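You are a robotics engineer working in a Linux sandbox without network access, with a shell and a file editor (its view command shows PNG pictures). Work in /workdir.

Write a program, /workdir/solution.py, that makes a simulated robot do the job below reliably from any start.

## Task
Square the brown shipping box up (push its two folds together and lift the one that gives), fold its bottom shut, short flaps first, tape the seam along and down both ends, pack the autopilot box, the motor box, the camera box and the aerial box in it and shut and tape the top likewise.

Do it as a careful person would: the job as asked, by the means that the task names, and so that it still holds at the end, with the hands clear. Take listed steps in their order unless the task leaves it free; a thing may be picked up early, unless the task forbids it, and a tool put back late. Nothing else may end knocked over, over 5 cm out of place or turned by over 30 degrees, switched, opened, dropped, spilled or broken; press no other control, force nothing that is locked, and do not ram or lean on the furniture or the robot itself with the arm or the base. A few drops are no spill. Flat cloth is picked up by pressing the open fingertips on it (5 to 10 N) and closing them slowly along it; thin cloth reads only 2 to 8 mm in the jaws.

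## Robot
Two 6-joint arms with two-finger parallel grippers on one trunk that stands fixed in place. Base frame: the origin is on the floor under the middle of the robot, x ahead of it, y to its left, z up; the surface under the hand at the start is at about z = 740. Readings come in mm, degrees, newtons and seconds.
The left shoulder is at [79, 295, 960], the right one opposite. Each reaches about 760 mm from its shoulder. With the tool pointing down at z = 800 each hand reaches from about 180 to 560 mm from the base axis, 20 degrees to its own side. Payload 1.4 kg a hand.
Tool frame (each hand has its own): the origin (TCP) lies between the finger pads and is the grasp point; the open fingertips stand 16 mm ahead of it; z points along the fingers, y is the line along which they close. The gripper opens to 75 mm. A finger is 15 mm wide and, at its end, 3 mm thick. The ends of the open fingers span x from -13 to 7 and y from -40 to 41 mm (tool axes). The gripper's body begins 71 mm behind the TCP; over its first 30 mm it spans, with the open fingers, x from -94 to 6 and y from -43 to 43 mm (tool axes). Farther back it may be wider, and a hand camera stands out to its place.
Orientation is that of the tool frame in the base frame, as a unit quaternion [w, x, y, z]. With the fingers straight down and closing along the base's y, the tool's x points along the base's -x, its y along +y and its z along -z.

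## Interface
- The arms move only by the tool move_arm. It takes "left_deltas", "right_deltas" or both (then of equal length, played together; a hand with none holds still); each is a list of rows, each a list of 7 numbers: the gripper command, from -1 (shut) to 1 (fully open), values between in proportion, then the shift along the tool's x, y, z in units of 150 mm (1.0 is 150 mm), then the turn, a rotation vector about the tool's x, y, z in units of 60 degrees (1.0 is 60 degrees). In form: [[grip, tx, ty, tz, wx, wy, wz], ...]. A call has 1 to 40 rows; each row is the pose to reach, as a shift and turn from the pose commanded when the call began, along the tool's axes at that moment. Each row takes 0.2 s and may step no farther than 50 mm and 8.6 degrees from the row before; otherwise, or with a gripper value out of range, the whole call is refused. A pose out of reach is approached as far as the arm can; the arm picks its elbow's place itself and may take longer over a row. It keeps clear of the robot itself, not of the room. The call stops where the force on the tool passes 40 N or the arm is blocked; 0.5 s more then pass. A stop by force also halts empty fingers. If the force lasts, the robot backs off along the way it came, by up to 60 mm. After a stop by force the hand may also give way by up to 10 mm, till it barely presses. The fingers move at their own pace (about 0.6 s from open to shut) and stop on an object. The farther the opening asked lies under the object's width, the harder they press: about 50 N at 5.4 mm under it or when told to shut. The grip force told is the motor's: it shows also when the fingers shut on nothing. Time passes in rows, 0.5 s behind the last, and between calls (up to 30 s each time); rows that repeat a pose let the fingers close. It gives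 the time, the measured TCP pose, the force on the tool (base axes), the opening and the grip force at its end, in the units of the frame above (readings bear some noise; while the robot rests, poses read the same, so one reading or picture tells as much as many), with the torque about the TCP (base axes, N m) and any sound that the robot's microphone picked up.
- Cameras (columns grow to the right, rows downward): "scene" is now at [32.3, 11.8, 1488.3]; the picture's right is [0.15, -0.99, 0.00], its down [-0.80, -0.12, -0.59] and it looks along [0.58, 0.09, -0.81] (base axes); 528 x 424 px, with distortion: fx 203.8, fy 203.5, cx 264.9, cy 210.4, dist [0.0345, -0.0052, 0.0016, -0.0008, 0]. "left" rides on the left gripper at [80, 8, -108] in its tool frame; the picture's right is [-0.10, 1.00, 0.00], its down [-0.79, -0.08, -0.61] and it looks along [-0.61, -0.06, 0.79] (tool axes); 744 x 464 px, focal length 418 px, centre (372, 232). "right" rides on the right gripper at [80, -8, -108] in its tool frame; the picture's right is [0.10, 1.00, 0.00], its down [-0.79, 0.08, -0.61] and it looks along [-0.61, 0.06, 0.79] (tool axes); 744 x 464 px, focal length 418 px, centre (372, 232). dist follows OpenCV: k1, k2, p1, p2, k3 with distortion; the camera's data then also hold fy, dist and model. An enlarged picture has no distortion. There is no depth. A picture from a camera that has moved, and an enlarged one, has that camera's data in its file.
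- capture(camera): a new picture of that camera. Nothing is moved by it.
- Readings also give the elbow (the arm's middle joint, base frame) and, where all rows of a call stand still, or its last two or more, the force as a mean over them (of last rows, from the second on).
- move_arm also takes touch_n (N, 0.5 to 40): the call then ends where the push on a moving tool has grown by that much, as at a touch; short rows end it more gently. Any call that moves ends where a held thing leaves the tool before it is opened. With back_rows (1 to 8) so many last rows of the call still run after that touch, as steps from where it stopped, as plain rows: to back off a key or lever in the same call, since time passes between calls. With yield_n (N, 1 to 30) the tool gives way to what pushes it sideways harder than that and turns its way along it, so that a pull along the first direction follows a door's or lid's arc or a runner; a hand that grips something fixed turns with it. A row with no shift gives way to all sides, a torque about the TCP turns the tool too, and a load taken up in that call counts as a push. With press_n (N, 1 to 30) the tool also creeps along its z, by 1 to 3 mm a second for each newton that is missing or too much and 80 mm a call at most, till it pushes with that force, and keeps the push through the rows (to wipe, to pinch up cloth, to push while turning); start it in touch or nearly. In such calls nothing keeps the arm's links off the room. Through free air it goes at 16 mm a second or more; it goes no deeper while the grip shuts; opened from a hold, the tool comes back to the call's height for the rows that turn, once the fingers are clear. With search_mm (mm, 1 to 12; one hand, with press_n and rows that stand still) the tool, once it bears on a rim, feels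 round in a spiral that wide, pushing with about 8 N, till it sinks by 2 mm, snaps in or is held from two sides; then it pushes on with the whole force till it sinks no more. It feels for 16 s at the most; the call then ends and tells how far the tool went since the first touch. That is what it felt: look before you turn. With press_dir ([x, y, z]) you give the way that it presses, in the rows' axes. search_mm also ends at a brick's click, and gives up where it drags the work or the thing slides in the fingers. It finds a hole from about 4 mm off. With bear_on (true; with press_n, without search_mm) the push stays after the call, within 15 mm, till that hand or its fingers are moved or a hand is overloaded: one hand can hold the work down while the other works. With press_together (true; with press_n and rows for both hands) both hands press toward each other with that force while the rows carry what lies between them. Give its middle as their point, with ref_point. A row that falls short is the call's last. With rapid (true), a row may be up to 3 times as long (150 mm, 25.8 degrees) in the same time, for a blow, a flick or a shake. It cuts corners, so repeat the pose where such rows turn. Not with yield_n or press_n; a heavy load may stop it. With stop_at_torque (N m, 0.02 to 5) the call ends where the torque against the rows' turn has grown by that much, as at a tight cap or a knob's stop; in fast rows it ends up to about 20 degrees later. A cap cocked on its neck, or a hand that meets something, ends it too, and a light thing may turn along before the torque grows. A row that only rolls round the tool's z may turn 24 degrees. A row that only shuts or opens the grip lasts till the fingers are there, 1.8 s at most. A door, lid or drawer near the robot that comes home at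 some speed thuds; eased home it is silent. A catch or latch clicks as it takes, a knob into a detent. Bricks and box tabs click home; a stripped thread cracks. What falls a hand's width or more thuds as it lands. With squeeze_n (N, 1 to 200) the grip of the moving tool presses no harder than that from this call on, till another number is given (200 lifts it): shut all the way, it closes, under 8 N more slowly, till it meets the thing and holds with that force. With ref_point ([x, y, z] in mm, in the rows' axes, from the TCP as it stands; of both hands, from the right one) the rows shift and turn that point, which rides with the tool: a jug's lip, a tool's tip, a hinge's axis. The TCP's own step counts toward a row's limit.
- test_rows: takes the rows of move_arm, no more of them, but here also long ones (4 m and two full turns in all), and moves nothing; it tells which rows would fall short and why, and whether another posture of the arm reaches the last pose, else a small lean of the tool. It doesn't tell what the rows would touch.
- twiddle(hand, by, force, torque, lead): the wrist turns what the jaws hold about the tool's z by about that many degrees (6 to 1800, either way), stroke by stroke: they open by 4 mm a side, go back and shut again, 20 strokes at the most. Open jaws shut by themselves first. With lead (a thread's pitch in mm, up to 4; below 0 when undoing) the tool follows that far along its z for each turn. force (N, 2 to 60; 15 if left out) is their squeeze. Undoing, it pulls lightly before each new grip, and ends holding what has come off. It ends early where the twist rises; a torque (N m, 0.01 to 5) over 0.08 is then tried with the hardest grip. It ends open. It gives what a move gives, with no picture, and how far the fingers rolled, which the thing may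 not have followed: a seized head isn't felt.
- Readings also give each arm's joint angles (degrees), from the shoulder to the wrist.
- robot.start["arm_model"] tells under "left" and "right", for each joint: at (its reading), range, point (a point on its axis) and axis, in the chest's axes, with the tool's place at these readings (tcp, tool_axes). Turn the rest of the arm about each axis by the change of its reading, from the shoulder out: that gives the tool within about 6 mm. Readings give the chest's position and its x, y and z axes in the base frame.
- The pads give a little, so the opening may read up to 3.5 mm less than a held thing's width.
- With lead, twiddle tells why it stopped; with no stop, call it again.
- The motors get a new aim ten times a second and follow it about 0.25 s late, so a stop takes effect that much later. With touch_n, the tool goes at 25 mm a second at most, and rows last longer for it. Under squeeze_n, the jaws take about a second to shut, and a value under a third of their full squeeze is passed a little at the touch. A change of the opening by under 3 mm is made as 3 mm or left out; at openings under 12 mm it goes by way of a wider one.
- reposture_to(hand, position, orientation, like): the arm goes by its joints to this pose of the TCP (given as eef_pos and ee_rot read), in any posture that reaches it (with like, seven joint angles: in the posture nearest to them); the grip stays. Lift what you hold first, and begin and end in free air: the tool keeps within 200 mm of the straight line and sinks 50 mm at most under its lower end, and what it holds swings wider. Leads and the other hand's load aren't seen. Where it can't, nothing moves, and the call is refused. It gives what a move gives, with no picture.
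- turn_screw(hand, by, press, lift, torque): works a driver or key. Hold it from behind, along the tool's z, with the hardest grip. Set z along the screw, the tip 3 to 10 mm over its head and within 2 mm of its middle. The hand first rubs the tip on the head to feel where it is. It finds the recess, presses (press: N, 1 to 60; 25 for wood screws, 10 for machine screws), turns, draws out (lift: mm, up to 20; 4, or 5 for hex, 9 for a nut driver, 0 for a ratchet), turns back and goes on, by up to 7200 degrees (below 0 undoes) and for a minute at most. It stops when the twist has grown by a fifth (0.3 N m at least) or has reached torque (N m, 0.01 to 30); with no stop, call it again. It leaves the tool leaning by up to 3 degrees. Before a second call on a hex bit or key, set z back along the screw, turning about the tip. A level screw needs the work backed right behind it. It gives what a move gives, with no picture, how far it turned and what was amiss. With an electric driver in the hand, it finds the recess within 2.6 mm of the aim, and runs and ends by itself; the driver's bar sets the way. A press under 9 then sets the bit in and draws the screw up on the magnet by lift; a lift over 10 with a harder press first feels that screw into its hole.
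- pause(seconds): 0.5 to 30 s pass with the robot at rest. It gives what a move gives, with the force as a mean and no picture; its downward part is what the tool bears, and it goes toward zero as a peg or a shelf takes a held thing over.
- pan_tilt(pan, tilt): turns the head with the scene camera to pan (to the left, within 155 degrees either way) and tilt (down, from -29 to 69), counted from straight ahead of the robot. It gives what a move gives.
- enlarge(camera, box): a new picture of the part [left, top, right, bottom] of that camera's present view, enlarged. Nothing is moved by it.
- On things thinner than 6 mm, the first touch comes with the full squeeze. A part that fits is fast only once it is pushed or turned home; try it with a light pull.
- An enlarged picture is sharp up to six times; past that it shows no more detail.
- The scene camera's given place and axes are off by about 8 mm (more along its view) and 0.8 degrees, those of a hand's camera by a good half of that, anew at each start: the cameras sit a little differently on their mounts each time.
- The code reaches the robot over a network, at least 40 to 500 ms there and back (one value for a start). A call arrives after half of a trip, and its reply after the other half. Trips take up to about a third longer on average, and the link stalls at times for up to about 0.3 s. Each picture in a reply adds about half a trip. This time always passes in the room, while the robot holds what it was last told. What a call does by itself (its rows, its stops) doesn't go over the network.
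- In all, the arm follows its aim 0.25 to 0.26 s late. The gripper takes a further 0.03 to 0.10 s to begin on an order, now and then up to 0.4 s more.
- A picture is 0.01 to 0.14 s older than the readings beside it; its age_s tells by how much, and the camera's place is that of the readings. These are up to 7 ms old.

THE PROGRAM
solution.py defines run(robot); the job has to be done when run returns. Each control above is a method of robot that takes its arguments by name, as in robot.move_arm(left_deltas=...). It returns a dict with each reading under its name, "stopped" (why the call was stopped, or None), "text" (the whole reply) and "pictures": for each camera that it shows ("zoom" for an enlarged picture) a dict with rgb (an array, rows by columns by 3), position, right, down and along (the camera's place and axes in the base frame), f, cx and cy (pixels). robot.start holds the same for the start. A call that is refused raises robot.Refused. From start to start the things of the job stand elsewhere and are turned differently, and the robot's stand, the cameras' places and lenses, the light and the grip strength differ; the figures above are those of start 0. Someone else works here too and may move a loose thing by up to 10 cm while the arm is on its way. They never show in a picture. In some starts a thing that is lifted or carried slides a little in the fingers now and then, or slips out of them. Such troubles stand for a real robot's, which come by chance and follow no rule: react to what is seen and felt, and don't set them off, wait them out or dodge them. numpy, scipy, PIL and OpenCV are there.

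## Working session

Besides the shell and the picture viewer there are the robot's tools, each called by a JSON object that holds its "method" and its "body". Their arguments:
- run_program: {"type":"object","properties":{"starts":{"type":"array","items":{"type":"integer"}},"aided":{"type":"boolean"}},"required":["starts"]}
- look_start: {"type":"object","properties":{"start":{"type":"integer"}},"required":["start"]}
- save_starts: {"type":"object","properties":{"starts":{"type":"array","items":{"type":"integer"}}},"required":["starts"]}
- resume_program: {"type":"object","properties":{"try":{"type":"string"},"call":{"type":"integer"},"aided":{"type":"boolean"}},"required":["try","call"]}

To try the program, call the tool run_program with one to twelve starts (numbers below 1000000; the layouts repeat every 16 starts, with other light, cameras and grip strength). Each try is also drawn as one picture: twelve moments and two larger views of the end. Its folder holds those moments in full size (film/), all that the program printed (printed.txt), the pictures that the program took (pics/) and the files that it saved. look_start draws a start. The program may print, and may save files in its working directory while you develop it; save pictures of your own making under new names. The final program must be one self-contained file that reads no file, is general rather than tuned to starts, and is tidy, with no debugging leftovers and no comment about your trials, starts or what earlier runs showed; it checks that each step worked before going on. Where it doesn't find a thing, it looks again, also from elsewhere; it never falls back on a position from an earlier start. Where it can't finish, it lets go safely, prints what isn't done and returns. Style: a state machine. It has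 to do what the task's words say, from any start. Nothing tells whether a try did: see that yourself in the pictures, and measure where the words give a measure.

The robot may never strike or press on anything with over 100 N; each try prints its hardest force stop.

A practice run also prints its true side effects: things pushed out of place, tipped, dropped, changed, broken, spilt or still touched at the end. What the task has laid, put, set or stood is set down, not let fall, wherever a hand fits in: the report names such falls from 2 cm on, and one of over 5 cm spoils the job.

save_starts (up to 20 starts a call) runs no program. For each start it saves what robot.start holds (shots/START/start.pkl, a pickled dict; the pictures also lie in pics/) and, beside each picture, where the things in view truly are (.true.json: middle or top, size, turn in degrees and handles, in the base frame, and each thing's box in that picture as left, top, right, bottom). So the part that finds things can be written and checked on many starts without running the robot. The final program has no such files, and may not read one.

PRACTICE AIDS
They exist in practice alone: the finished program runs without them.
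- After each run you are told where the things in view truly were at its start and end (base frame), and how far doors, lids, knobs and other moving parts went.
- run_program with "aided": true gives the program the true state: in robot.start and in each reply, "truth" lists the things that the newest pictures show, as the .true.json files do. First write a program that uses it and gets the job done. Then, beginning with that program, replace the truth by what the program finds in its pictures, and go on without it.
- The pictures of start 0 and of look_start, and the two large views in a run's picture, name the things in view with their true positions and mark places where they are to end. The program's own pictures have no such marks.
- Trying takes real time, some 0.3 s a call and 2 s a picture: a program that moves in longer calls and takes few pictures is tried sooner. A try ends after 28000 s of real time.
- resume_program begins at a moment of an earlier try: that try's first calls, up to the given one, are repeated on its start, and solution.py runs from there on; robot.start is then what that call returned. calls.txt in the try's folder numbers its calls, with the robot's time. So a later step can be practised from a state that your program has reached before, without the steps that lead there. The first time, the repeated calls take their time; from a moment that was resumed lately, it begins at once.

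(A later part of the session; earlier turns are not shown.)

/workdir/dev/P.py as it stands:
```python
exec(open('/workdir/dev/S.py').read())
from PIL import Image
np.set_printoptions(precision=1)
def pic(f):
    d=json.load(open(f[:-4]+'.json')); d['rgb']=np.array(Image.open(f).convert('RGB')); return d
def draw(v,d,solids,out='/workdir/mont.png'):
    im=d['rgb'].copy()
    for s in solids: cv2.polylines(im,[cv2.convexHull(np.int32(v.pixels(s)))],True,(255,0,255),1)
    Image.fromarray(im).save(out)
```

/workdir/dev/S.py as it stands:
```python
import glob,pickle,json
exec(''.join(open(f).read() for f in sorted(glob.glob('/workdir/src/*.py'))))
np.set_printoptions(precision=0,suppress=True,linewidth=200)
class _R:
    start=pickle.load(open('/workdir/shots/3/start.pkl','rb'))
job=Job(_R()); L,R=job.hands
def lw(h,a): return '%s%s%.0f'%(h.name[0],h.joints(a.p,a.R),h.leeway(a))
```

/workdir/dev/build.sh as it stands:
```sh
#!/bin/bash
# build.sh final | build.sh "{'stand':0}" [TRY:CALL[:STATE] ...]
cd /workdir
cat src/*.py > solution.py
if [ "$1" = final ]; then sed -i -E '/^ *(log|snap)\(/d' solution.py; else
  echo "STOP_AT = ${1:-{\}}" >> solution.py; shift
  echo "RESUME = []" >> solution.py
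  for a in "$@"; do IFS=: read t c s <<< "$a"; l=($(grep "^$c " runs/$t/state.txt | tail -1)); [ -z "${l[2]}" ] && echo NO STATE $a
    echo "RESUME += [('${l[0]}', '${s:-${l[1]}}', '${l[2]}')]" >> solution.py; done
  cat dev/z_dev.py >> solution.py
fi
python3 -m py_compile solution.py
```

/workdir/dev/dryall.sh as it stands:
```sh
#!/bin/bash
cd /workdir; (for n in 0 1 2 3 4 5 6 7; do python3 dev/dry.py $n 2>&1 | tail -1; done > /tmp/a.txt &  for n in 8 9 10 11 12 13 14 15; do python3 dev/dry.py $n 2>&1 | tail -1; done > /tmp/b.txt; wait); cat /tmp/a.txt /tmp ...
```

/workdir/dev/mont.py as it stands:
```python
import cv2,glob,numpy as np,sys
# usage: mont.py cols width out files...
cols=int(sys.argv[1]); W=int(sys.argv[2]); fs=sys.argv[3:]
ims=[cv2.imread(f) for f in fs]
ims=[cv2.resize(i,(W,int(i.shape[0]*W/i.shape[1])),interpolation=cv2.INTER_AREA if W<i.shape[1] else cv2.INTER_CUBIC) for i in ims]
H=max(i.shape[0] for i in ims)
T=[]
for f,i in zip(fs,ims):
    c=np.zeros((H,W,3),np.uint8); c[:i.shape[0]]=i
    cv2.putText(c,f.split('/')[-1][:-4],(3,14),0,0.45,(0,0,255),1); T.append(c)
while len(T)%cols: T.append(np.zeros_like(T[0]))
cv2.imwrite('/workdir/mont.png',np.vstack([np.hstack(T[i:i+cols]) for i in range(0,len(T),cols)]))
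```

```bash
cd /workdir; cat src/b_eye.py
```

```text
# ---------------------------------------------------------------- the things of the job

LENGTH, WIDTH, WALL, FLAP, CARD = 220.0, 150.0, 101.0, 76.0, 3.5
ITEMS = {'autopilot': ('blue', (95, 54, 30)), 'motor': ('red', (53, 53, 40)),
         'camera': ('yellow', (65, 45, 35)), 'aerial': ('green', (85, 36, 30))}
ROLL, HANDLE, ROLLER = vec(37, 8, 0), vec(-45, -17, 0), vec(142, -51, 0)
GUN_MIDDLE = 29.0


def tube(place, shear, far):
    """The box on a long wall, whose middle is the place: its end walls raised by `shear`, its far flaps `far` long."""
    lower = corners((-LENGTH / 2, LENGTH / 2), (2 - WALL / 2 - FLAP, WALL / 2 + far - 2), (1,))
    return [place.all(np.r_[lower, lower + (WIDTH * cos(shear), 0, WIDTH * sin(shear) + CARD)])]


def carton(place, rim, short=0.0, right=0.0, left=0.0):
    """The box standing with its rim at this height, its short and its two long upper flaps turned in by these angles."""
    u, v, flap = LENGTH / 2, WIDTH / 2, FLAP - 2
    solids = [corners((-u, u), (-v, v), (0, rim))]
    for s, long in ((1, left), (-1, right)):
        solids.append(np.r_[corners((s * u,), (4 - v, v - 4), (rim - CARD,)),
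                            corners((s * (u - flap * sin(short)),), (4 - v, v - 4), (rim - CARD + flap * cos(short),))])
        solids.append(np.r_[corners((4 - u, u - 4), (s * v,), (rim,)),
                            corners((4 - u, u - 4), (s * (v - flap * sin(long)),), (rim + flap * cos(long),))])
    return [place.all(solid) for solid in solids]


def cuboid(place, length, width, height):
    return [place.all(corners((-length / 2, length / 2), (-width / 2, width / 2), (0, height)))]


def gun(place, side):
    """The tape gun's roll and handle. It lies on its plate (side 1), or has fallen over and shows it (side -1)."""
    roll = np.array([ROLL + (54.5 * cos(a), 54.5 * sin(a), z) for a in range(0, 360, 20) for z in (5, 53)])
    plate = [vec([-39, -34, 57], [-38, 18, 57], [66, 22, 57], [150, -50, 57])] * int(side < 0)
    return [place.all(part * (1, side, 1)) for part in [roll, corners((-153, -23), (-28, -6), (4, 36))] + plate]


class Thing:
    """A thing on the table, whose outline is shape(place, *form).

    Its misses count the tries to take it from where it lies. Its doubt holds the forms that it may have since it was touched."""

    def __init__(self, name, colour, shape, form=(), *other_forms):
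        self.name, self.colour, self.shape, self.form, self.forms = name, colour, shape, form, (form,) + other_forms
        self.place, self.misses, self.doubt = None, 0, ()

    @property
    def period(self):
        """The turn after which it looks the same."""
        if self.shape is cuboid and self.form[0] == self.form[1]:
            return 90
        return 180 if self.shape in (cuboid, carton) else 360

    def tipped(self):
        return self.form != self.forms[0]

    def solids(self, place=None):
        return self.shape(place or self.place, *self.form)

    def block(self, place=None):
        return Block(place or self.place, self.solids(place))

    def footprint(self, place, finger_room):
        """Points all over the ground that a small box takes up, with room for the fingers."""
        sizes = self.form[0] + finger_room * 0.7, self.form[1] + finger_room * 2
        return place.all(corners(*(np.linspace(-size / 2, size / 2, 6) for size in sizes), (1,)))

    def reform(self, index, value):
        self.form = self.form[:index] + (value,) + self.form[index + 1:]


def small_box(name):
    """A small box that lies flat. If it falls, it may come to stand on a side or an end."""
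    colour, (length, width, height) = ITEMS[name]
    standing = {form for form in ((length, height, width), (width, height, length)) if form[2] > height + 8}
    return Thing(name, colour, cuboid, (length, width, height), *sorted(standing))


# ---------------------------------------------------------------- pictures

def tints(rgb):
    """Redness, yellowness and lightness of each pixel, as logarithms."""
    logs = np.log(cv2.GaussianBlur(np.asarray(rgb, np.float32), (0, 0), 0.8) + 6)
    return np.dstack([logs[..., 0] - logs[..., 1], logs[..., 1] - logs[..., 2], logs.mean(axis=2)])


def grown(mask, pixels):
    return cv2.distanceTransform(np.uint8(~mask), cv2.DIST_L2, 5) <= pixels


def opened(mask, pixels):
    """The parts of a mask into which a disc of this radius fits."""
    return grown(~grown(~mask, pixels), pixels)


def hulls(mask, pixels):
    """The convex hulls of a mask's patches, taking together those that lie within twice this distance."""
    count, labels = cv2.connectedComponents(np.uint8(grown(mask, pixels)))
    filled = np.zeros(mask.shape, np.uint8)
    for patch in range(1, count):
        cv2.fillConvexPoly(filled, cv2.convexHull(cv2.findNonZero(np.uint8(mask & (labels == patch)))), 1)
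    return filled > 0


def table_tint(picture):
    """The commonest light colour where a picture looks at the middle of the table."""
    view = View(picture, 0)
    spots = np.int32(view.pixels(corners(range(330, 720, 14), range(-680, 400, 14), (TABLE,))))
    spots = spots[np.all((spots >= 0) & (spots < view.light.shape[::-1]), axis=1)]
    pixels = tints(picture['rgb'])[spots[:, 1], spots[:, 0]]
    pixels = pixels[(pixels[:, 2] > 4.2) & (pixels[:, 1] > 0.03)]
    if not len(pixels):
        raise Trouble('the table is not to be seen')
    alike = np.linalg.norm(pixels[:, None, :2] - pixels[:, :2], axis=2) < 0.04
    return np.median(pixels[alike[alike.sum(axis=1).argmax()]], axis=0)


class View:
    """An undistorted picture with its camera's place, and its pixels sorted by colour."""

    def __init__(self, picture, table, shift=(0, 0, 0), twist=np.eye(3)):
        self.origin = vec(*picture['position']) + shift
        self.axes = twist @ np.column_stack([picture['right'], picture['down'], picture['along']])
        self.f, self.centre = picture['f'], vec(picture['cx'], picture['cy'])
        red, yellow, self.light = np.moveaxis(tints(picture['rgb']) - table, 2, 0)
        self.warmth, self.hidden = red + yellow, np.zeros(red.shape, bool)
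        self.colour = {'blue': yellow < -0.45, 'green': (red < -0.35) & (yellow > -0.45),
                       'red': (red > 0.4) & (yellow < 0.2), 'yellow': (yellow > 0.55) & (red < 0.19),
                       'orange': (yellow > 0.38) & (red > 0.19),
                       'brown': (self.warmth > 0.14) & (red > 0.04) & (red < 0.4) & (yellow > 0.02) & (yellow < 0.38),
                       'beige': (np.hypot(red, yellow) < 0.1) & (self.light > -0.7)}
        self.tinge = {'blue': yellow < -0.3, 'green': (red - 0.35 * yellow < -0.17) & (yellow > -0.25),
                      'red': (red - 0.6 * yellow > 0.23) & (yellow < 0.2), 'yellow': (yellow > 0.32) & (red < yellow / 2.2)}
        self.colour['dark'] = (self.light < -0.6) & (np.abs(self.warmth + 0.15) < 0.25)

    def pixels(self, points):
        seen = (points - self.origin) @ self.axes
        return self.centre + self.f * seen[..., :2] / np.maximum(seen[..., 2:], 20.0)

    def on_level(self, pixel, z):
        ray = self.axes @ np.r_[(pixel - self.centre) / self.f, 1]
        return self.origin + ray * (z - self.origin[2]) / ray[2]

    def scale(self, point):
        """Pixels to a millimetre at a point."""
        return self.f / max((point - self.origin) @ self.axes[:, 2], 20.0)

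    def sample(self, image, points):
        where = self.pixels(points).astype(np.float32)
        return cv2.remap(image.astype(np.float32), where[..., 0], where[..., 1], cv2.INTER_LINEAR)

    def cover(self, solids):
        mask = np.zeros(self.light.shape, np.uint8)
        for solid in solids:
            cv2.fillConvexPoly(mask, cv2.convexHull(np.int32(self.pixels(solid) * 16)), 1, shift=4)
        return mask

    def hide_arms(self, hands):
        mask = self.hidden.astype(np.uint8)
        for h in hands:
            joints = forward(h.side, h.q + h.zero)[2][1:5] + h.offset
            for a, b, radius in zip(joints, joints[1:], (62, 56, 45)):
                ends = [tuple(int(v) for v in self.pixels(p)) for p in (a, b)]
                cv2.line(mask, *ends, 1, int(2 * radius * max(self.scale(a), self.scale(b))))
        self.hidden = mask > 0

    def hide(self, solids, margin):
        size = 2 * int(margin * self.scale(solids[0][0])) + 1
        self.hidden = self.hidden | (cv2.dilate(self.cover(solids), np.ones((size, size), np.uint8)) > 0)

    def any(self, *colours):
        return np.any([self.colour[c] for c in colours], axis=0)

    def votes(self, thing, place):
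        """For each pixel, how far it speaks for (up to 1) or against (down to -1) a thing near this place."""
        colour, scale = thing.colour, self.scale(place.p)
        if colour == 'brown':
            votes = np.where(self.any('brown', 'orange'), 1.0, np.where(self.any('dark', *self.tinge), 0.0, -1.0))
        elif colour == 'orange':
            own = self.any('orange', 'red') & ~self.hidden
            if thing.doubt or thing.tipped():
                plate = opened((self.warmth < -0.13) & ~self.any('dark'), 9 * scale)
                own |= grown(plate & hulls(opened(own, 2), 35 * scale), 2)
            votes = np.where(own, 1.0, np.where(self.any('dark'), 0.0, -1.0))
        else:
            own = opened(self.tinge[colour] & ~self.hidden, 1) & grown(opened(self.any(colour), 1), 25 * scale)
            label = (self.warmth < -0.13) & ~own
            label &= grown(own, 14 * scale) & ~grown(opened(label, 11 * scale), 3 * scale)
            votes = np.where(label, 0.7, -0.3)
            votes = np.where(self.any('beige', *(c for c in self.tinge if c != colour)), -1.0, votes)
            votes = np.where(self.any('dark'), 0.0, votes)
            votes = np.where(hulls(own, 6 * scale), 1.0, votes)
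        return (votes * ~self.hidden).astype(np.float32)

    def fit(self, votes, shape, guess, steps):
        """The numbers for which the outline of shape(*numbers) takes in the most votes, by a pattern search."""
        def score(numbers):
            mask = self.cover(shape(*numbers))
            return cv2.mean(votes, mask)[0] * cv2.countNonZero(mask)

        best = vec(*guess)
        top, moves = score(best), [move for move in np.diag(vec(*steps)) if move.any()]
        moves += [a + s * b for i, a in enumerate(moves) for b in moves[:i] for s in (1, -1)]
        for size in (1, 0.5, 0.25, 0.12, 0.06):
            for _ in range(15):
                before = top
                for trial in (s * size * move for move in moves for s in (1, -1)):
                    value = score(best + trial)
                    if value > top:
                        best, top = best + trial, value
                if top == before:
                    break
        return best, top

    def agreement(self, votes, solids):
        """How well an outline suits the votes, from 0 to 1: full inside, empty just outside, and mostly in sight."""
        inside = self.cover(solids)
        rim = int(2 * max(3, 8 * self.scale(solids[0].mean(axis=0))) + 1)
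        around = cv2.dilate(inside, np.ones((rim, rim), np.uint8)) > inside
        inner = (inside > 0) & ~(cv2.erode(inside, np.ones((rim, rim), np.uint8)) > 0)
        good = np.sum(votes[inner] > 0) + np.sum(votes[around] < 0)
        bad = np.sum(votes[inner] < -0.5) + np.sum(votes[around] > 0)
        return good / max(good + bad, 0.4 * (inner.sum() + around.sum()), 1)

    def find(self, thing, seeds, loose=()):
        """The best fit of a thing from these places, with steps `loose` for its form: (agreement, place, form)."""
        def shape(x, y, yaw, *form):
            return thing.shape(Place(x, y, yaw), *form)

        if not seeds:
            return 0.0, None, None
        votes, flat = self.votes(thing, seeds[0]), thing.forms[0] if thing.shape is cuboid else None
        steps = (14, 14, 8) + (loose or (0,) * len(thing.form))
        fits = [self.fit(votes, shape, (s.x, s.y, s.yaw, *form), steps) for s, form in product(seeds, thing.doubt or [thing.form])]
        best = max(fits, key=lambda fit: fit[1] * (1.11 if tuple(fit[0][3:]) == flat else 1))[0]
        return self.agreement(votes, shape(*best)), Place(*best[:3]), tuple(best[3:])

    def blobs(self, colour, z, least):
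        """The middles, at height z, of the patches of a colour that are over `least` mm2, largest first."""
        mask = cv2.morphologyEx((self.colour[colour] & ~self.hidden).astype(np.uint8), cv2.MORPH_CLOSE, np.ones((3, 3)))
        _, _, stats, middles = cv2.connectedComponentsWithStats(mask)
        points = [self.on_level(m, z) for m in middles[1:]]
        found = [(area / self.scale(p) ** 2, p) for area, p in zip(stats[1:, cv2.CC_STAT_AREA], points)]
        found.sort(key=lambda blob: -blob[0])
        return [p for area, p in found if area > least and 130 < p[0] < 850 and abs(p[1]) < 850]

    def patches(self, mask):
        """The outlines of a mask's larger patches, as they would lie on the table."""
        outlines = cv2.findContours(mask.astype(np.uint8), cv2.RETR_EXTERNAL, cv2.CHAIN_APPROX_SIMPLE)[0]
        return [np.array([self.on_level(pixel, TABLE) for pixel in cv2.convexHull(outline)[:, 0]])
                for outline in outlines if 25 < cv2.contourArea(outline) < 1500]

    def fingertip(self, hand):
        """The pixel where the shut fingers of a hand end, or None."""
        tip, along = hand.point(), hand.R[:, 2]
        guess, scale = self.pixels(tip), self.scale(tip)
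        ahead = unit(self.pixels(tip + along) - guess)
        grey = ((self.light < -0.45) & (self.warmth < 0.0) & (self.warmth > -0.5)).astype(np.uint8)
        labels = cv2.connectedComponents(cv2.morphologyEx(grey, cv2.MORPH_OPEN, np.ones((2, 2))))[1]
        root = labels[self.cover([hand.p + corners((-40, 0), (-12, 12), (-70, -45)) @ hand.R.T]) > 0]
        if not root.any():
            return None
        spots = np.argwhere(labels == np.bincount(root[root > 0]).argmax())[:, ::-1] - 0.5
        spots = spots[np.linalg.norm(spots - guess, axis=1) < 62 * scale]
        if len(spots) < 50:
            return None
        reach = spots @ ahead
        end = spots[reach > reach.max() - 2.0 * scale]
        pointed = np.ptp(end @ (ahead[1], -ahead[0])) < 20 * scale and np.linalg.norm(end.mean(axis=0) - guess) < 48 * scale
        return end.mean(axis=0) + ahead * scale if pointed else None


USUAL_ERRORS = np.r_[5, 5, 6, 0.5, 0.5, 0.5, [0.6, 0.7, 0.7, 3, 2.3, 1.8, 2, 3, 2] * 2]


class Eye:
    """Takes pictures, and corrects the scene camera's place by where it has seen the fingertips."""

    def __init__(self, robot, hands):
        self.robot, self.hands = robot, hands
        self.shift, self.twist, self.tints, self.whole = np.zeros(3), np.eye(3), {}, None

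    def turn(self, pan, tilt):
        """Turns the head to where it stays, and learns how the table looks to the cameras."""
        self.robot.pan_tilt(pan=pan, tilt=tilt)
        pictures = {camera: self.robot.capture(camera=camera)['pictures'][camera] for camera in ('scene', 'left')}
        self.tints = self.tints or {camera: table_tint(picture) for camera, picture in pictures.items()}
        self.whole = View(pictures['scene'], self.tints['scene'])

    def look(self, points, margin):
        """An enlarged scene picture that holds these points."""
        spots = self.whole.pixels(np.atleast_2d(points))
        size = vec(*self.whole.light.shape[::-1])
        room = margin * self.whole.scale(np.atleast_2d(points).mean(axis=0))
        half = size * min(np.max((np.ptp(spots, axis=0) / 2 + room) / size), 0.5)
        middle = np.clip((spots.min(axis=0) + spots.max(axis=0)) / 2, half, size - half)
        reply = self.robot.enlarge(camera='scene', box=[int(v) for v in np.r_[middle - half, middle + half]])
        view = View(reply['pictures']['zoom'], self.tints['scene'], self.shift, self.twist)
        view.hide_arms(self.hands)
        return view

    def from_hand(self, hand):
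        picture = self.robot.capture(camera=hand.name)['pictures'][hand.name]
        twist, lens = hand.R @ hand.reading[1].T, vec(*picture['position'])
        return View(picture, self.tints[hand.name], hand.p + twist @ (lens - hand.reading[0]) - lens, twist)

    def calibrate(self, sightings):
        """Fits the errors of the camera's place and of the arms' joints to sightings (view, hand, joint angles, pixel).

        An arm's readings are taken to be nearly right where its tool points down, straight ahead of the shoulder."""
        def arm(x, hand):
            zero, rest = np.split(x[6:].reshape(2, 9)[self.hands.index(hand)], [6])
            ahead = vec(400, 300 * hand.side, 800)
            return zero, rest + ahead - forward(hand.side, inverse(hand.side, ahead, DOWN)[0] + zero)[0]

        def misses(x):
            twist, arms = Rot.from_rotvec(np.radians(x[3:6])).as_matrix(), {h: arm(x, h) for h in self.hands}
            errors = []
            for view, hand, q, pixel in sightings:
                p, R = forward(hand.side, q + arms[hand][0])[:2]
                seen = (p + R @ (1, 2 * hand.side, 15) + arms[hand][1] - view.origin - x[:3]) @ twist @ view.axes
                errors.append((seen[:2] - (pixel - view.centre) * seen[2] / view.f) / 1.5)
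            return np.r_[np.ravel([e / (1 + e @ e / 4) ** 0.3 for e in errors]), x / USUAL_ERRORS]

        x = least_squares(misses, np.zeros(24)).x
        self.shift, self.twist = x[:3], Rot.from_rotvec(np.radians(x[3:6])).as_matrix()
        for hand in self.hands:
            hand.adjust(*arm(x, hand))
```

```bash
cd /workdir; cat dev/dry.py | head -80; SEED=1 Z=1 python3 dev/dry.py 0 2>&1 | tail -8 | cut -c1-200
```

```text
"""dry run of solution.py (dev build) with stub perception: dry.py LAYOUT [STATE]"""
import sys, pickle, os, json, glob, time, numpy as np
sys.path.insert(0,'/workdir'); n=int(sys.argv[1]); os.makedirs(f'/tmp/dry{n}',exist_ok=True); os.chdir(f'/tmp/dry{n}')
import solution as S
from scipy.spatial.transform import Rotation as Rot
EDGE=[(315,525),(215,325),(185,340),(250,485),(235,485),(220,490),(175,350),(325,490),(265,525),(265,325),(225,485),(250,390),(175,525),(310,485),(280,380),(300,485)][n]
T={}
for f in glob.glob(f'/workdir/shots/{n}/pics/*.true.json'): T.update({t['name']:t for t in json.load(open(f))['things']})
if os.path.exists('/workdir/dev/extra.json'): X=json.load(open('/workdir/dev/extra.json')).get(str(n),{})
else: X={}
class Fake:
    class Refused(Exception): pass
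    def __init__(s):
        s.start=pickle.load(open(f'/workdir/shots/{n}/start.pkl','rb')); s.r=dict(s.start); s.r.update(stopped=None,text='',clock=0); s.r.pop('truth',0); s.cmd={h:(np.array(s.r[h+'_eef_pos']),Rot.from_quat(np.roll(s.r[h+'_ee_rot'],-1)).as_matrix()) for h in ('left','right')}
    def move_arm(s,**k):
        for h in job.hands:
            if h.name+'_deltas' in k:
                rows=k[h.name+'_deltas']; assert len(rows)<=40
                q=h.joints(h.aim.p,h.aim.R); p,R=S.forward(h.side,q)[:2]
                s.r[h.name+'_eef_pos']=list(p); s.r[h.name+'_ee_rot']=list(np.roll(Rot.from_matrix(R).as_quat(),1)); s.r[h.name+'_joint angles']=list(np.insert(q,2,0))
                s.r[h.name+'_grip_width']=max(37.5*(1+rows[-1][0]),s.thick())
        s.r['clock']+=.2*len(rows)+.7; s.r['text']='heard: rip' if HEAR[0] else ''
        return dict(s.r)
    def thick(s):
        f=sys._getframe()
        while f:
            if f.f_code.co_name in ('pick',) : return f.f_locals['grasp'].width
            if f.f_code.co_name in ('take_gun',) : return 22
            if f.f_code.co_name in ('stand','slide','long_flaps') : return 2.5
            f=f.f_back
        return job.held.form[1] if job.held and job.held.form else 22 if job.held else 0
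    def pause(s,seconds): s.r['clock']+=seconds; return dict(s.r)
    def __getattr__(s,n): return lambda **k: dict(s.r)
HEAR=[True]
job=S.Job(S.Counted(Fake()))
def true(th):
    k={'shipping box':'brown shipping box','tape gun':'red tape gun'}.get(th.name,th.name+' box')
    if k in X: return S.Place(*X[k])
    if k in T: return S.Place(*T[k]['centre'][:2],T[k]['yaw'])
    return S.Place(*{'brown shipping box':(420,-313 if n==1 else -130,0),'red tape gun':(500,-600 if n in (2,11,14) else -470,0)}[k])
class V:
    light=np.zeros((5,5))
    def sample(s,im,grid): return (grid[...,0]>EDGE[0])&(grid[...,1]<EDGE[1])&(grid[...,1]>EDGE[1]-1200)&~((grid[...,0]>(565 if n==6 else 700))&(grid[...,1]<-20))
    def any(s,*a): return np.zeros((5,5),bool)
    def hide(s,*a): pass
    def patches(s,*a): return []
    hidden=np.zeros((5,5),bool)
    def blobs(s,*a): return []
    def find(s,th,*a):
        if th.shape is S.carton: th.place=S.Place(455,-25,-90)
        return (th.shape is S.carton,)
    def cover(s,*a): return np.zeros((5,5),np.uint8)
    def fingertip(s,h): return np.zeros(2)
def glance(th,loose=(),lead=0):
    if not th.place:
        th.place=true(th)
        if os.environ.get('SEED'): th.place=th.place.moved(*rng.normal(size=3)*(5,5,3))
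    return True
job.sight=lambda th: (S.DEV.update(fit=(1,th.place,(0,0,0,0))), th.place)[1]; job.sight_held=lambda *a: np.zeros(3)
def recognise(*o):
    job.stand_aside(); st=sys._getframe(1).f_code.co_name
    if st=='check_square': return
    pl=job.box.place; job.box=S.Thing('shipping box','brown',*o[0]); job.box.place=S.Place(455,-25,-90) if st=='check_stand' else pl
job.recognise=recognise
job.glance=glance; job.search=lambda th,*a: glance(th); job.tell_ends=lambda: None
job.eye.look=lambda *a: V(); job.eye.turn=lambda *a: None
S.instrument(job); S.snap=lambda *a: None
rng=np.random.default_rng(int(os.environ.get('SEED',0))*100+n)
if os.environ.get('SEED'): EDGE=EDGE+rng.normal(size=len(EDGE))*8
def cal(s):
    for h in job.hands:
        z=rng.normal(size=6)*(.6,.6,.6,3,2.3,1.8)*float(os.environ.get('Z',0)); a=S.vec(400,300*h.side,800)
        h.adjust(z,a-S.forward(h.side,S.inverse(h.side,a,S.DOWN)[0]+z)[0])
job.eye.calibrate=cal
job.tape_seen=lambda: 0. if sys._getframe(1).f_code.co_name=='check_over' else 1.
DEF={}
_cmd=S.Hand.command
NM=['J%d-'%i for i in range(1,7)]+['J%d+'%i for i in range(1,7)]+['stretch','plate']
def cmd2(h,q,w):
    out=_cmd(h,q,w); f=sys._getframe(); names=[]
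    out = getattr(self._r, name)(**k)
  File "/workdir/dev/dry.py", line 21, in move_arm
    s.r[h.name+'_grip_width']=max(37.5*(1+rows[-1][0]),s.thick())
                                                       ~~~~~~~^^
  File "/workdir/dev/dry.py", line 31, in thick
    return job.held.form[1] if job.held and job.held.form else 22 if job.held else 0
           ~~~~~~~~~~~~~^^^
IndexError: tuple index out of range
```

```bash
cd /workdir; sed -i "s/in ('take_gun',)/in ('take_gun','grip_gun')/; s/job.held.form\[1\] if job.held and job.held.form else/job.held.form[1] if job.held and job.held is not job.gun else/" dev/dry.py; (SEED=1 Z=1 timeout 500 dev/dryall.sh) 2>&1 | cut -c1-220 | tail -34
```

```text
0 cpu10 t813 c4 d2 p6 finish 
1 cpu11 t843 c5 d3 p5 finish 
2 cpu10 t827 c5 d2 p5 finish 
3 cpu12 t827 c5 d2 p6 finish 
4 cpu10 t794 c3 d2 p6 finish 
5 cpu10 t804 c3 d2 p6 finish 
6 cpu10 t824 c5 d2 p5 finish 
7 cpu11 t826 c4 d2 p6 finish 
8 cpu9 t772 c2 d2 p6 finish 
9 cpu11 t845 c5 d2 p6 finish 
10 cpu10 t805 c4 d3 p5 finish 
11 cpu10 t823 c5 d2 p5 finish 
12 cpu9 t749 c2 d2 p5 finish 
13 cpu11 t819 c3 d2 p7 finish 
14 cpu10 t828 c4 d2 p6 finish 
15 cpu12 t809 c4 d2 p6 finish 
```

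```bash
cd /workdir; cat runs/096_start411/printed.txt | cut -c1-250; grep -n "stopped" runs/096_start411/calls.txt | cut -c1-250; head -3 runs/096_start411/calls.txt | cut -c1-250; cat dev/pn.py | head -20; cat dev/T.py | head -20
```

```text
clear: a move was stopped: stopped in row 2 (left hand): the force on the tool passed its limit at 40 N (the readings are from after the stop); the commanded pose is now the measured one
1 1.1 s pan_tilt
2 1.2 s capture
3 1.4 s capture
"""pn.py TRY CALL... -> picture files taken at these calls (pictures are numbered by call)"""
import sys,glob,json,re
t=sys.argv[1]
calls=[l.split() for l in open(f'/workdir/runs/{t}/calls.txt') if l[0].isdigit()]
P=sorted((f for f in glob.glob(f'/workdir/runs/{t}/pics/*.png') if '/000_' not in f), key=lambda f:int(f.split('/')[-1].split('_')[0]))
for c in sys.argv[2:]:
    k=sum(1 for l in calls if int(l[0])<=int(c) and l[3] in ('enlarge','capture'))
    print(P[k-1])
exec(open('/workdir/dev/P.py').read())
import base64,zlib
_s=open('/workdir/dev/z_dev.py').read()
exec(_s[_s.index('def thaw'):_s.index('def dump')])
def load(run,call):
    l=[x for x in open('/workdir/runs/%s/state.txt'%run) if x.startswith('%d '%call)][-1].split()
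    d=thaw(pickle.loads(zlib.decompress(base64.b64decode(l[2]))))
    vars(job).update(d['job']); vars(job.eye).update(d['eye'])
    job.held=next((t for t in job.loose+[job.gun] if t.name==d['held']),None)
    for h,v in zip(job.hands,d['hands']): vars(h).update(v); h.bulk=np.reshape(h.bulk,(-1,4))
```

```bash
cd /workdir; awk 'NR>=36 && NR<=125 {printf "%s:%s:%s ", $1,$2,substr($4,1,3)}' runs/096_start411/calls.txt; echo; ls runs/096_start411 runs/096_start411/film
```

```text
36:34.1:enl 37:34.4:enl 38:34.6:enl 39:35.5:mov 40:35.6:enl 41:35.8:enl 42:36.0:enl 43:36.2:enl 44:41.0:mov 45:41.8:mov 46:41.9:cap 47:43.5:mov 48:47.1:mov 49:48.3:mov 50:54.6:mov 51:56.2:mov 52:57.1:mov 53:58.3:mov 54:59.7:mov 55:64.8:mov 56:64.9:enl 57:65.1:enl 58:65.3:enl 59:65.6:enl 60:70.5:mov 61:71.3:mov 62:71.4:cap 63:73.0:mov 64:73.8:mov 65:74.6:mov 66:78.4:mov 67:79.6:mov 68:83.4:mov 69:85.1:mov 70:87.1:mov 71:89.7:mov 72:89.8:enl 73:90.0:enl 74:90.2:enl 75:90.4:enl 76:95.5:mov 77:96.3:mov 78:96.4:cap 79:97.9:mov 80:101.3:mov 81:102.5:mov 82:106.0:mov 83:107.6:mov 84:109.6:mov 85:114.6:mov 86:114.7:enl 87:114.9:enl 88:115.1:enl 89:115.3:enl 90:121.9:mov 91:122.7:mov 92:122.8:cap 93:124.3:mov 94:125.1:mov 95:125.9:mov 96:129.3:mov 97:130.6:mov 98:133.6:mov 99:135.2:mov 100:137.2:mov 101:142.5:mov 102:142.6:enl 103:142.8:enl 104:143.0:enl 105:143.2:enl 106:145.8:mov 107:145.9:enl 108:151.0:mov 109:151.1:enl 110:153.1:mov 111:158.6:mov 112:162.1:mov 113:162.2:enl 114:165.3:mov 115:165.4:enl 116:166.3:mov 117:167.9:mov 118:170.2:mov 119:171.1:mov 120:172.1:mov 121:172.9:mov 122:173.7:mov 123:174.5:mov 124:175.7:mov 125:177.9:mov 
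runs/096_start411:
calls.txt
film
film.png
pics
printed.txt
solution.py

runs/096_start411/film:
00_0s.png
01_31s.png
02_78s.png
03_115s.png
04_168s.png
05_262s.png
06_365s.png
07_561s.png
08_659s.png
09_773s.png
10_951s.png
11_1092s.png
```

View /workdir/runs/096_start411/film.png

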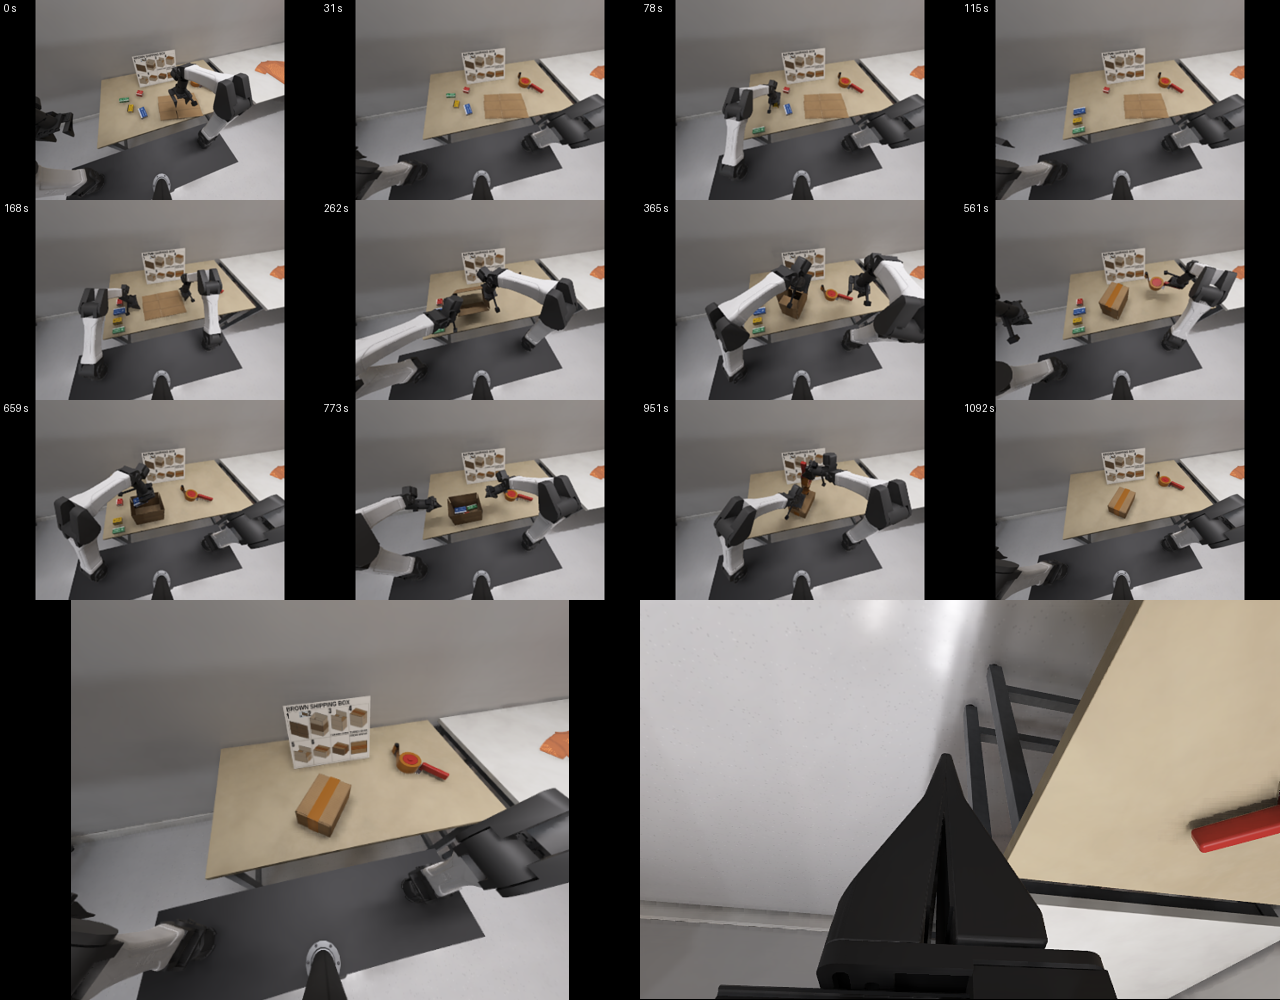

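```bash
cd /workdir; grep -n "LIMIT\|limit" dev/z_dev.py | head -5; dev/build.sh "{'drag':0,'!':3}"
```

```text
23:            odd = [l for l in out.get('text', '').splitlines() if re.search('short|reach|clear of|limit|slid|gave way|backed', l) and not out.get('stopped')]
```

{"method": "run_program", "body": {"starts": [411], "aided": true}}

```text
start 411: the program ran to its end; ended at 144 s after 102 calls; force stops 0; side effects: none; picture: runs/102_start411/film.png
truly, at the start (base frame, mm): brown shipping box middle [420.0, -237.0, 742.0], turned -101.0 degrees; autopilot box middle [427.0, 19.0, 755.0], turned -172.0 degrees; brown shipping box inside top [377.0, -229.0, 818.0], turned -101.0 degrees; motor box middle [641.0, 4.0, 760.0], turned -121.0 degrees; camera box middle [499.0, 112.0, 757.0], turned 165.0 degrees; aerial box middle [611.0, 157.0, 755.0], turned -99.0 degrees; brown shipping box front bottom flap middle [333.0, -221.0, 742.0], turned to 0.0 degrees (shut 90.0, open 0.0); brown shipping box left bottom flap middle [343.0, -187.0, 748.0], turned to 0.0 degrees (shut 90.0, open 0.0); brown shipping box back bottom flap middle [305.0, -368.0, 751.0], turned to 0.0 degrees (shut 90.0, open 0.0); brown shipping box left wall middle [427.0, -203.0, 748.0], turned to 2.0 degrees (shut 90.0, open 0.0); brown shipping box back wall middle [392.0, -384.0, 751.0], turned to 178.0 degrees (shut 90.0, open 0.0); brown shipping box left top flap middle [510.0, -218.0, 748.0], turned to 0.0 degrees (shut 90.0, open 0.0); brown shipping box front top flap middle [508.0, -254.0, 742.0], turned to 0.0 degrees (shut 90.0, open 0.0); brown shipping box back top flap middle [480.0, -401.0, 751.0], turned to 0.0 degrees (shut 90.0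, open 0.0)
truly, at the end (base frame, mm): autopilot box middle [460.0, 260.0, 755.0], turned 91.0 degrees; brown shipping box inside top [377.0, -229.0, 818.0], turned -101.0 degrees; motor box middle [551.0, 254.0, 760.0], turned -179.0 degrees; camera box middle [370.0, 255.0, 757.0], turned 91.0 degrees; aerial box middle [296.0, 261.0, 755.0], turned 90.0 degrees; brown shipping box back bottom flap middle [305.0, -368.0, 751.0], turned to 0.0 degrees (shut 90.0, open 0.0); brown shipping box back wall middle [392.0, -384.0, 751.0], turned to 178.0 degrees (shut 90.0, open 0.0); brown shipping box front bottom flap middle [333.0, -221.0, 742.0], turned to 0.0 degrees (shut 90.0, open 0.0)
truly, parts that move: brown shipping box front bottom flap turns from 90 (shut) to 0 (open) degrees: 0 at the start, 0 to 0 on the way, 0 at the end; brown shipping box left bottom flap turns from 90 (shut) to 0 (open) degrees: 0 at the start, 0 to 0 on the way, 0 at the end; brown shipping box back bottom flap turns from 90 (shut) to 0 (open) degrees: 0 at the start, 0 to 0 on the way, 0 at the end; brown shipping box left wall turns from 90 (shut) to 0 (open) degrees: 2 at the start, 2 to 2 on the way, 2 at the end; brown shipping box back wall turns from 90 (shut) to 0 (open) degrees: 178 at the start, 178 to 178 on the way, 178 at the end; brown shipping box left top flap turns from 90 (shut) to 0 (open) degrees: 0 at the start, 0 to 0 on the way, 0 at the end; brown shipping box front top flap turns from 90 (shut) to 0 (open) degrees: 0 at the start, 0 to 0 on the way, 0 at the end; brown shipping box back top flap turns from 90 (shut) to 0 (open) degrees: 0 at the start, 0 to 0 on the way, 0 at the end
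```

```bash
cd /workdir; grep -v "tip #\|calibrate\|cal \| see " runs/102_start411/log.txt | sed "s/'//g; s/\.0\b//g" | cut -c1-200 | head -40
```

```text
== survey #27 t24
 .withdraw:950 #28 t31 L[166 494 975] e[-1 0 1] r0 F[2 0 2] w0 R[94 -513 973] e[-1 0 0] r0 F[1 -3 1] w0 
 .withdraw:950 #29 t32 L[166 494 975] e[-1 0 1] r0 F[0 2 1] w0 R[94 -513 973] e[-1 0 0] r0 F[0 -1 1] w0 
== clear #38 t32
 .withdraw:950 #39 t35 L[165 493 975] e[-2 0 1] r0 F[1 1 2] w0 
 .pick:1223 #44 t41 L[613 155 800] e[-1 0 3] r0 F[-4 0 1] w68 
 hand #46 aerial [0.96] vs scene (-3 -6 -2) err(-4 -8 -1)
 .pick:1226 #47 t43 L[612 152 747] e[0 1 0] r0 F[-4 2 3] w68 
 .pick:1229 #48 t47 L[612 150 744] e[0 -1 -3] r0 F[-2 1 0] w35 
 .pick:1236 #49 t48 L[616 149 797] e[4 -3 0] r1 F[0 1 -2] w35 
 .put:1241 #50 t55 L[293 261 798] e[-2 1 1] r1 F[3 -1 -1] w35 
 .put:1242 #51 t56 L[292 261 747] e[-3 1 2] r0 F[1 0 2] w35 
 .put:1245 #52 t58 L[295 259 796] e[-1 -1 -1] r1 F[0 0 -1] w60 
== clear #52 t58
 .withdraw:950 #53 t63 L[166 493 975] e[-1 0 1] r0 F[1 0 -1] w60 
 .pick:1223 #58 t69 L[496 108 800] e[-1 -3 1] r0 F[-7 2 0] w75 
 hand #60 camera [0.98] vs scene (-3 4 -3) err(-5 3 -1)
 .pick:1226 #61 t71 L[495 112 751] e[0 -1 2] r1 F[1 0 1] w75 
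 .pick:1229 #62 t75 L[492 114 746] e[-3 1 -3] r1 F[-4 2 0] w45 
 .pick:1236 #63 t76 L[495 112 801] e[0 -1 2] r1 F[7 -4 -1] w45 
 .put:1241 #64 t79 L[371 260 800] e[1 0 1] r0 F[3 -2 -2] w45 
 .put:1242 #65 t81 L[370 261 749] e[0 1 2] r0 F[1 -1 1] w45 
 .put:1245 #66 t83 L[369 261 798] e[-1 1 -1] r0 F[0 0 -1] w69 
== clear #66 t83
 .withdraw:950 #67 t88 L[165 495 974] e[-2 1 -1] r0 F[0 1 -3] w69 
 .pick:1223 #72 t94 L[427 15 798] e[1 -2 2] r1 F[-6 4 0] w75 
 hand #74 autopilot [0.94] vs scene (-2 2 -1) err(-3 0 -1)
 .pick:1226 #75 t96 L[423 18 747] e[-2 0 1] r0 F[-2 1 1] w75 
 .pick:1229 #78 t101 L[422 20 740] e[-3 2 -6] r1 F[-1 0 0] w53 
 .pick:1236 #79 t102 L[424 19 796] e[-1 1 0] r0 F[0 0 -3] w53 
 .put:1241 #80 t108 L[461 262 797] e[1 2 1] r0 F[3 0 -2] w53 
 .put:1242 #81 t109 L[461 261 747] e[1 1 3] r0 F[0 0 0] w53 
 .put:1245 #82 t111 L[458 262 793] e[-2 2 -3] r1 F[0 0 -2] w75 
== clear #82 t111
 .withdraw:950 #83 t116 L[165 493 973] e[-2 -1 -1] r0 F[2 1 1] w75 
 .pick:1223 #88 t123 L[646 -3 812] e[-1 -1 4] r0 F[-8 3 0] w75 
 hand #90 motor [0.91] vs scene (-6 8 -3) err(-10 8 -1)
 .pick:1226 #91 t126 L[641 6 755] e[-2 3 -3] r0 F[-9 4 1] w75 
 .pick:1229 #93 t130 L[643 3 756] e[0 0 -2] r0 F[2 -2 1] w54 
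 .pick:1236 #94 t131 L[647 2 809] e[4 -1 1] r1 F[-3 2 -2] w54 
```

```bash
cd /workdir; sed -n 1,200p dev/z_dev.py | grep -n "def snap" -A14; grep -l "snap.* out" runs/09*/log.txt runs/08*/log.txt | tail -20; sed -n '/^class Rig/,$p' src/a_arm.py
```

```text
93:    def snap(tag='', cams=()):
94-        job.eye.look(np.concatenate(job.box.solids()), 90)
95-        r = DEV['reply']
96-        log('   snap #%d' % DEV['n'], tag, angles(), {k: DEV['truth']['B'].get(k) for k in ('centre', 'yaw', 'tilt')} if 'B' in DEV['truth'] else '', *('q%s T%s' % (np.round(h.q), r[h.name + '_torque']) for h in job.hands if h.name + '_torque' in r))
97-        for c in cams: rig.robot.capture(camera=c)
98-        g = DEV['truth'].get('red tape gun')
99-        if g and job.held is job.gun:
100-            h = job.right; c, k = (vec(*g['centre']) - h.p) @ h.R, (vec(*g['handles'][0]) - h.p) @ h.R
101-            log('   gun in tool: centre', np.round(c @ HUNG.T), 'handle', np.round(k @ HUNG.T), 'w', h.width, 'Fg', DEV['reply'].get('right_grasp_force'))
102-    globals()['snap'] = snap
103-
104-    def find2(self, thing, seeds, loose=()):
105-        out = find(self, thing, seeds, loose)
106-        DEV['fit'] = out; DEV['agree'] = DEV.get('agree', []) + [round(float(out[0]), 2)]
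107-        return out
runs/093_start32/log.txt
runs/095_start304/log.txt
runs/095_start305/log.txt
runs/095_start306/log.txt
runs/095_start307/log.txt
runs/095_start308/log.txt
runs/095_start309/log.txt
runs/095_start310/log.txt
runs/095_start311/log.txt
runs/095_start312/log.txt
runs/095_start313/log.txt
runs/095_start314/log.txt
runs/095_start315/log.txt
runs/085_start19/log.txt
runs/085_start24/log.txt
runs/085_start26/log.txt
runs/085_start28/log.txt
runs/086_start36/log.txt
runs/086_start38/log.txt
runs/086_start43/log.txt
class Rig:
    """Moves the two soft arms, feeding forward the forces, loads and joint friction that would bend them off."""

    def __init__(self, robot):
        self.robot, self.heard, self.snaps, self.stopped = robot, '', 0, None
        self.hands = Hand('left', LEFT, robot.start), Hand('right', RIGHT, robot.start)

    def go(self, *legs, **options):
        """Plays legs (a bare dict of aims is a plain leg). Tells whether they ran without a stop."""
        legs = [leg if isinstance(leg, Leg) else Leg(leg) for leg in legs]
        used = [h for h in self.hands if any(h in leg.aims for leg in legs)]
        now, plan = {h: h.aim for h in used}, {h: [] for h in used}
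        for leg in legs:
            to = {h: h.reachable(leg.aims[h].after(now[h])) if h in leg.aims else now[h] for h in used}
            ways = {h: h.way(now[h], to[h], leg.swing) for h in used}
            n = max([leg.rows] + [int(np.linalg.norm(to[h].push - now[h].push) / 4 + 0.99) for h in used] +
                    [rows_needed([way(s) for s in np.linspace(0, 1, 9)], leg.step) for way in ways.values()])
            for h in used:
                least = min(h.leeway(now[h]), 0.0) - 0.5
                for s in np.arange(1, n + 1) / n:
                    aim = h.reachable(Aim(*ways[h](s), at=to[h].at))
                    if h.leeway(aim) < least:
                        raise Trouble('the %s hand cannot reach %s' % (h.name, np.round(aim.p)))
                    wrench = now[h].wrench() * (1 - s) + to[h].wrench() * s
                    grip = now[h].grip if leg.swing and s < 0.5 else to[h].grip
                    plan[h].append((h.joints(aim.p, aim.R), wrench, grip, leg.swing and h in leg.aims))
            now = to
        rows = {h: self.commands(h, plan[h]) for h in used}
        for h in used:
            h.aim = now[h]
        return self.send(rows, options)

    def do(self, *legs, **options):
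        if not self.go(*legs, **options):
            raise Trouble('a move was stopped: %s' % self.stopped)
        for h in self.hands:
            if np.linalg.norm(h.error()) > 42:
                raise Trouble('the %s hand is held up' % h.name)

    def travel(self, aims, blocks):
        """Takes hands through free air to their aims: together, or in turn where they would meet."""
        routes = {}
        for h, aim in aims.items():
            others = [o.balls(a) for o in self.hands if o is not h for a in (o.aim, aims.get(o, o.aim))]
            routes[h] = [h.aim] + h.route(h.reachable(aim), blocks, others)
        for group in [[h] for h in aims] if len(aims) > 1 and self.meet(routes) else [list(aims)]:
            legs = [Leg({h: routes[h][k + 1] for h in group}, swing=True) for k in range(3)
                    if any(np.linalg.norm(routes[h][k + 1].p - routes[h][k].p) > 0.5 for h in group)]
            self.do(*legs or [{h: aims[h] for h in group}])

    def meet(self, routes):
        """Whether the hands would come too near each other on these routes."""
        gaps = []
        for k, share in product(range(3), np.linspace(0, 1, 9)):
            left, right = (Aim(*h.way(*routes[h][k:k + 2], True)(share), 1.0) for h in self.hands)
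            gaps.append(self.hands[0].room(left, [], [self.hands[1].balls(right)])[1])
        return min(gaps) < min(25, gaps[0] - 3, gaps[-1] - 3)

    @staticmethod
    def commands(h, plan):
        rows, last = [], h.joints(h.aim.p, h.aim.R)
        for q, wrench, grip, afresh in plan:
            h.lead, last = np.clip(h.lead + q - last, -FRICTION, FRICTION), q
            h.bias = h.bias * (0.6 if afresh else 1.0)
            rows.append(h.command(q, wrench) + (grip,))
        return rows

    @staticmethod
    def at_once(rows):
        """How many rows make a call: a push that grows much within one would be taken for a blocked arm."""
        count = 40
        for h in rows[0]:
            bends = vec(h.bend, *(row[h][2] for row in rows))
            count = min(count, *np.flatnonzero(bends - np.minimum.accumulate(bends) > MOST_GROWTH) - 1, 40)
        return max(count, 1)

    def send(self, rows, options):
        """Sends rows, parting those that step too far. After a stop the hands aim where they are."""
        fine, last, self.heard = [], {h: h.sent for h in rows}, ''
        for row in zip(*rows.values()):
            row = dict(zip(rows, row))
            n = max(rows_needed([last[h], row[h]], 46.0) for h in rows)
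            ways = {h: h.way(Aim(*last[h]), Aim(*row[h][:2], at=np.zeros(3))) for h in rows}
            fine += [{h: ways[h](k / n) + row[h][2:] for h in rows} for k in range(1, n + 1)]
            last = {h: row[h][:2] for h in rows}
        while fine:
            part, deltas = fine[:self.at_once(fine)], {}
            for h in rows:
                p0, R0 = h.sent
                deltas[h.name + '_deltas'] = [
                    np.r_[grip, R0.T @ (p - p0) / 150, np.degrees(Rot.from_matrix(R0.T @ R).as_rotvec()) / 60].tolist()
                    for p, R, _, grip in (row[h] for row in part)]
            reply = self.note(self.robot.move_arm(**deltas, **options))
            if self.stopped:
                for h in self.hands:
                    h.rest(part[0][h][3] if h in rows else h.aim.grip, h.reading)
                return False
            short = {hand: (int(row), float(mm)) for hand, row, mm in FELL_SHORT.findall(reply['text'])}
            count = min([len(part)] + [row for row, _ in short.values()])
            for h in rows:
                (p, R, h.bend, grip), before = part[count - 1][h], part[count - 2][h][0] if count > 1 else h.sent[0]
                lacking = short.get(h.name, (0, 0.0))[1]
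                h.sent = p + (before - p) * lacking / max(np.linalg.norm(before - p), lacking, 1e-6), R
                if any(mm > 8 for _, mm in short.values()):
                    h.rest(grip, h.sent)
                    self.stopped = 'it would meet the robot'
            if self.stopped:
                return False
            fine = fine[count:]
        return True

    def note(self, reply):
        for h in self.hands:
            h.read(reply)
        self.stopped = reply['stopped']
        heard = ' '.join(line for line in reply['text'].splitlines() if line.startswith('heard'))
        self.heard, self.snaps = self.heard + heard, self.snaps + ('snap' in heard)
        return reply

    def resync(self, h):
        """Sends a free hand to its aim by an absolute order if it is far off: a stop leaves its command unknown."""
        if np.linalg.norm(h.error()) > 7 or Rot.from_matrix(h.R.T @ h.aim.R).magnitude() > np.radians(1.8):
            h.bias = np.zeros(6)
            p, R, _ = h.command(h.joints(h.aim.p, h.aim.R), np.zeros(6))
            with suppress(self.robot.Refused):
                self.note(self.robot.reposture_to(hand=h.name, position=p.tolist(), like=np.insert(h.q, 2, 0).tolist(),
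                                                  orientation=np.roll(Rot.from_matrix(R).as_quat(), 1).tolist()))
                h.sent = p, R

    def wait(self, seconds):
        self.note(self.robot.pause(seconds=seconds))

    def settle(self, *hands, within=2.0, tries=3):
        """Brings free hands onto their aims."""
        for _ in range(tries):
            off = [h for h in hands if np.linalg.norm(h.error()) > within]
            for h in off:
                h.correct()
            if off:
                self.go({h: h.aim for h in off})
```

```bash
cd /workdir; cat dev/P.py | head -30; for s in 304 305 306 307 308 309 310 311 312 313 314 315; do c=$(grep "snap.* out" runs/095_start$s/log.txt | sed -n 3p | sed 's/.*#\([0-9]*\).*/\1/'); echo $s $c; f="$f $(python3 dev/pn.py 095_start$s $((c+1)))"; done | head -0; f=""; for s in 304 305 306 307 308 309 310 311 312 313 314 315; do c=$(grep "snap.* out" runs/095_start$s/log.txt | sed -n 3p | sed 's/.*#\([0-9]*\).*/\1/'); f="$f $(python3 dev/pn.py 095_start$s $((c+1)))"; done; echo $f; python3 dev/mont.py 4 400 $f
```

```text
exec(open('/workdir/dev/S.py').read())
from PIL import Image
np.set_printoptions(precision=1)
def pic(f):
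    d=json.load(open(f[:-4]+'.json')); d['rgb']=np.array(Image.open(f).convert('RGB')); return d
def draw(v,d,solids,out='/workdir/mont.png'):
    im=d['rgb'].copy()
    for s in solids: cv2.polylines(im,[cv2.convexHull(np.int32(v.pixels(s)))],True,(255,0,255),1)
    Image.fromarray(im).save(out)
/workdir/runs/095_start304/pics/529_left.png /workdir/runs/095_start305/pics/583_left.png /workdir/runs/095_start306/pics/554_left.png /workdir/runs/095_start307/pics/505_left.png /workdir/runs/095_start308/pics/530_left.png /workdir/runs/095_start309/pics/500_left.png /workdir/runs/095_start310/pics/539_left.png /workdir/runs/095_start311/pics/537_left.png /workdir/runs/095_start312/pics/476_left.png /workdir/runs/095_start313/pics/527_left.png /workdir/runs/095_start314/pics/533_left.png /workdir/runs/095_start315/pics/561_left.png
```

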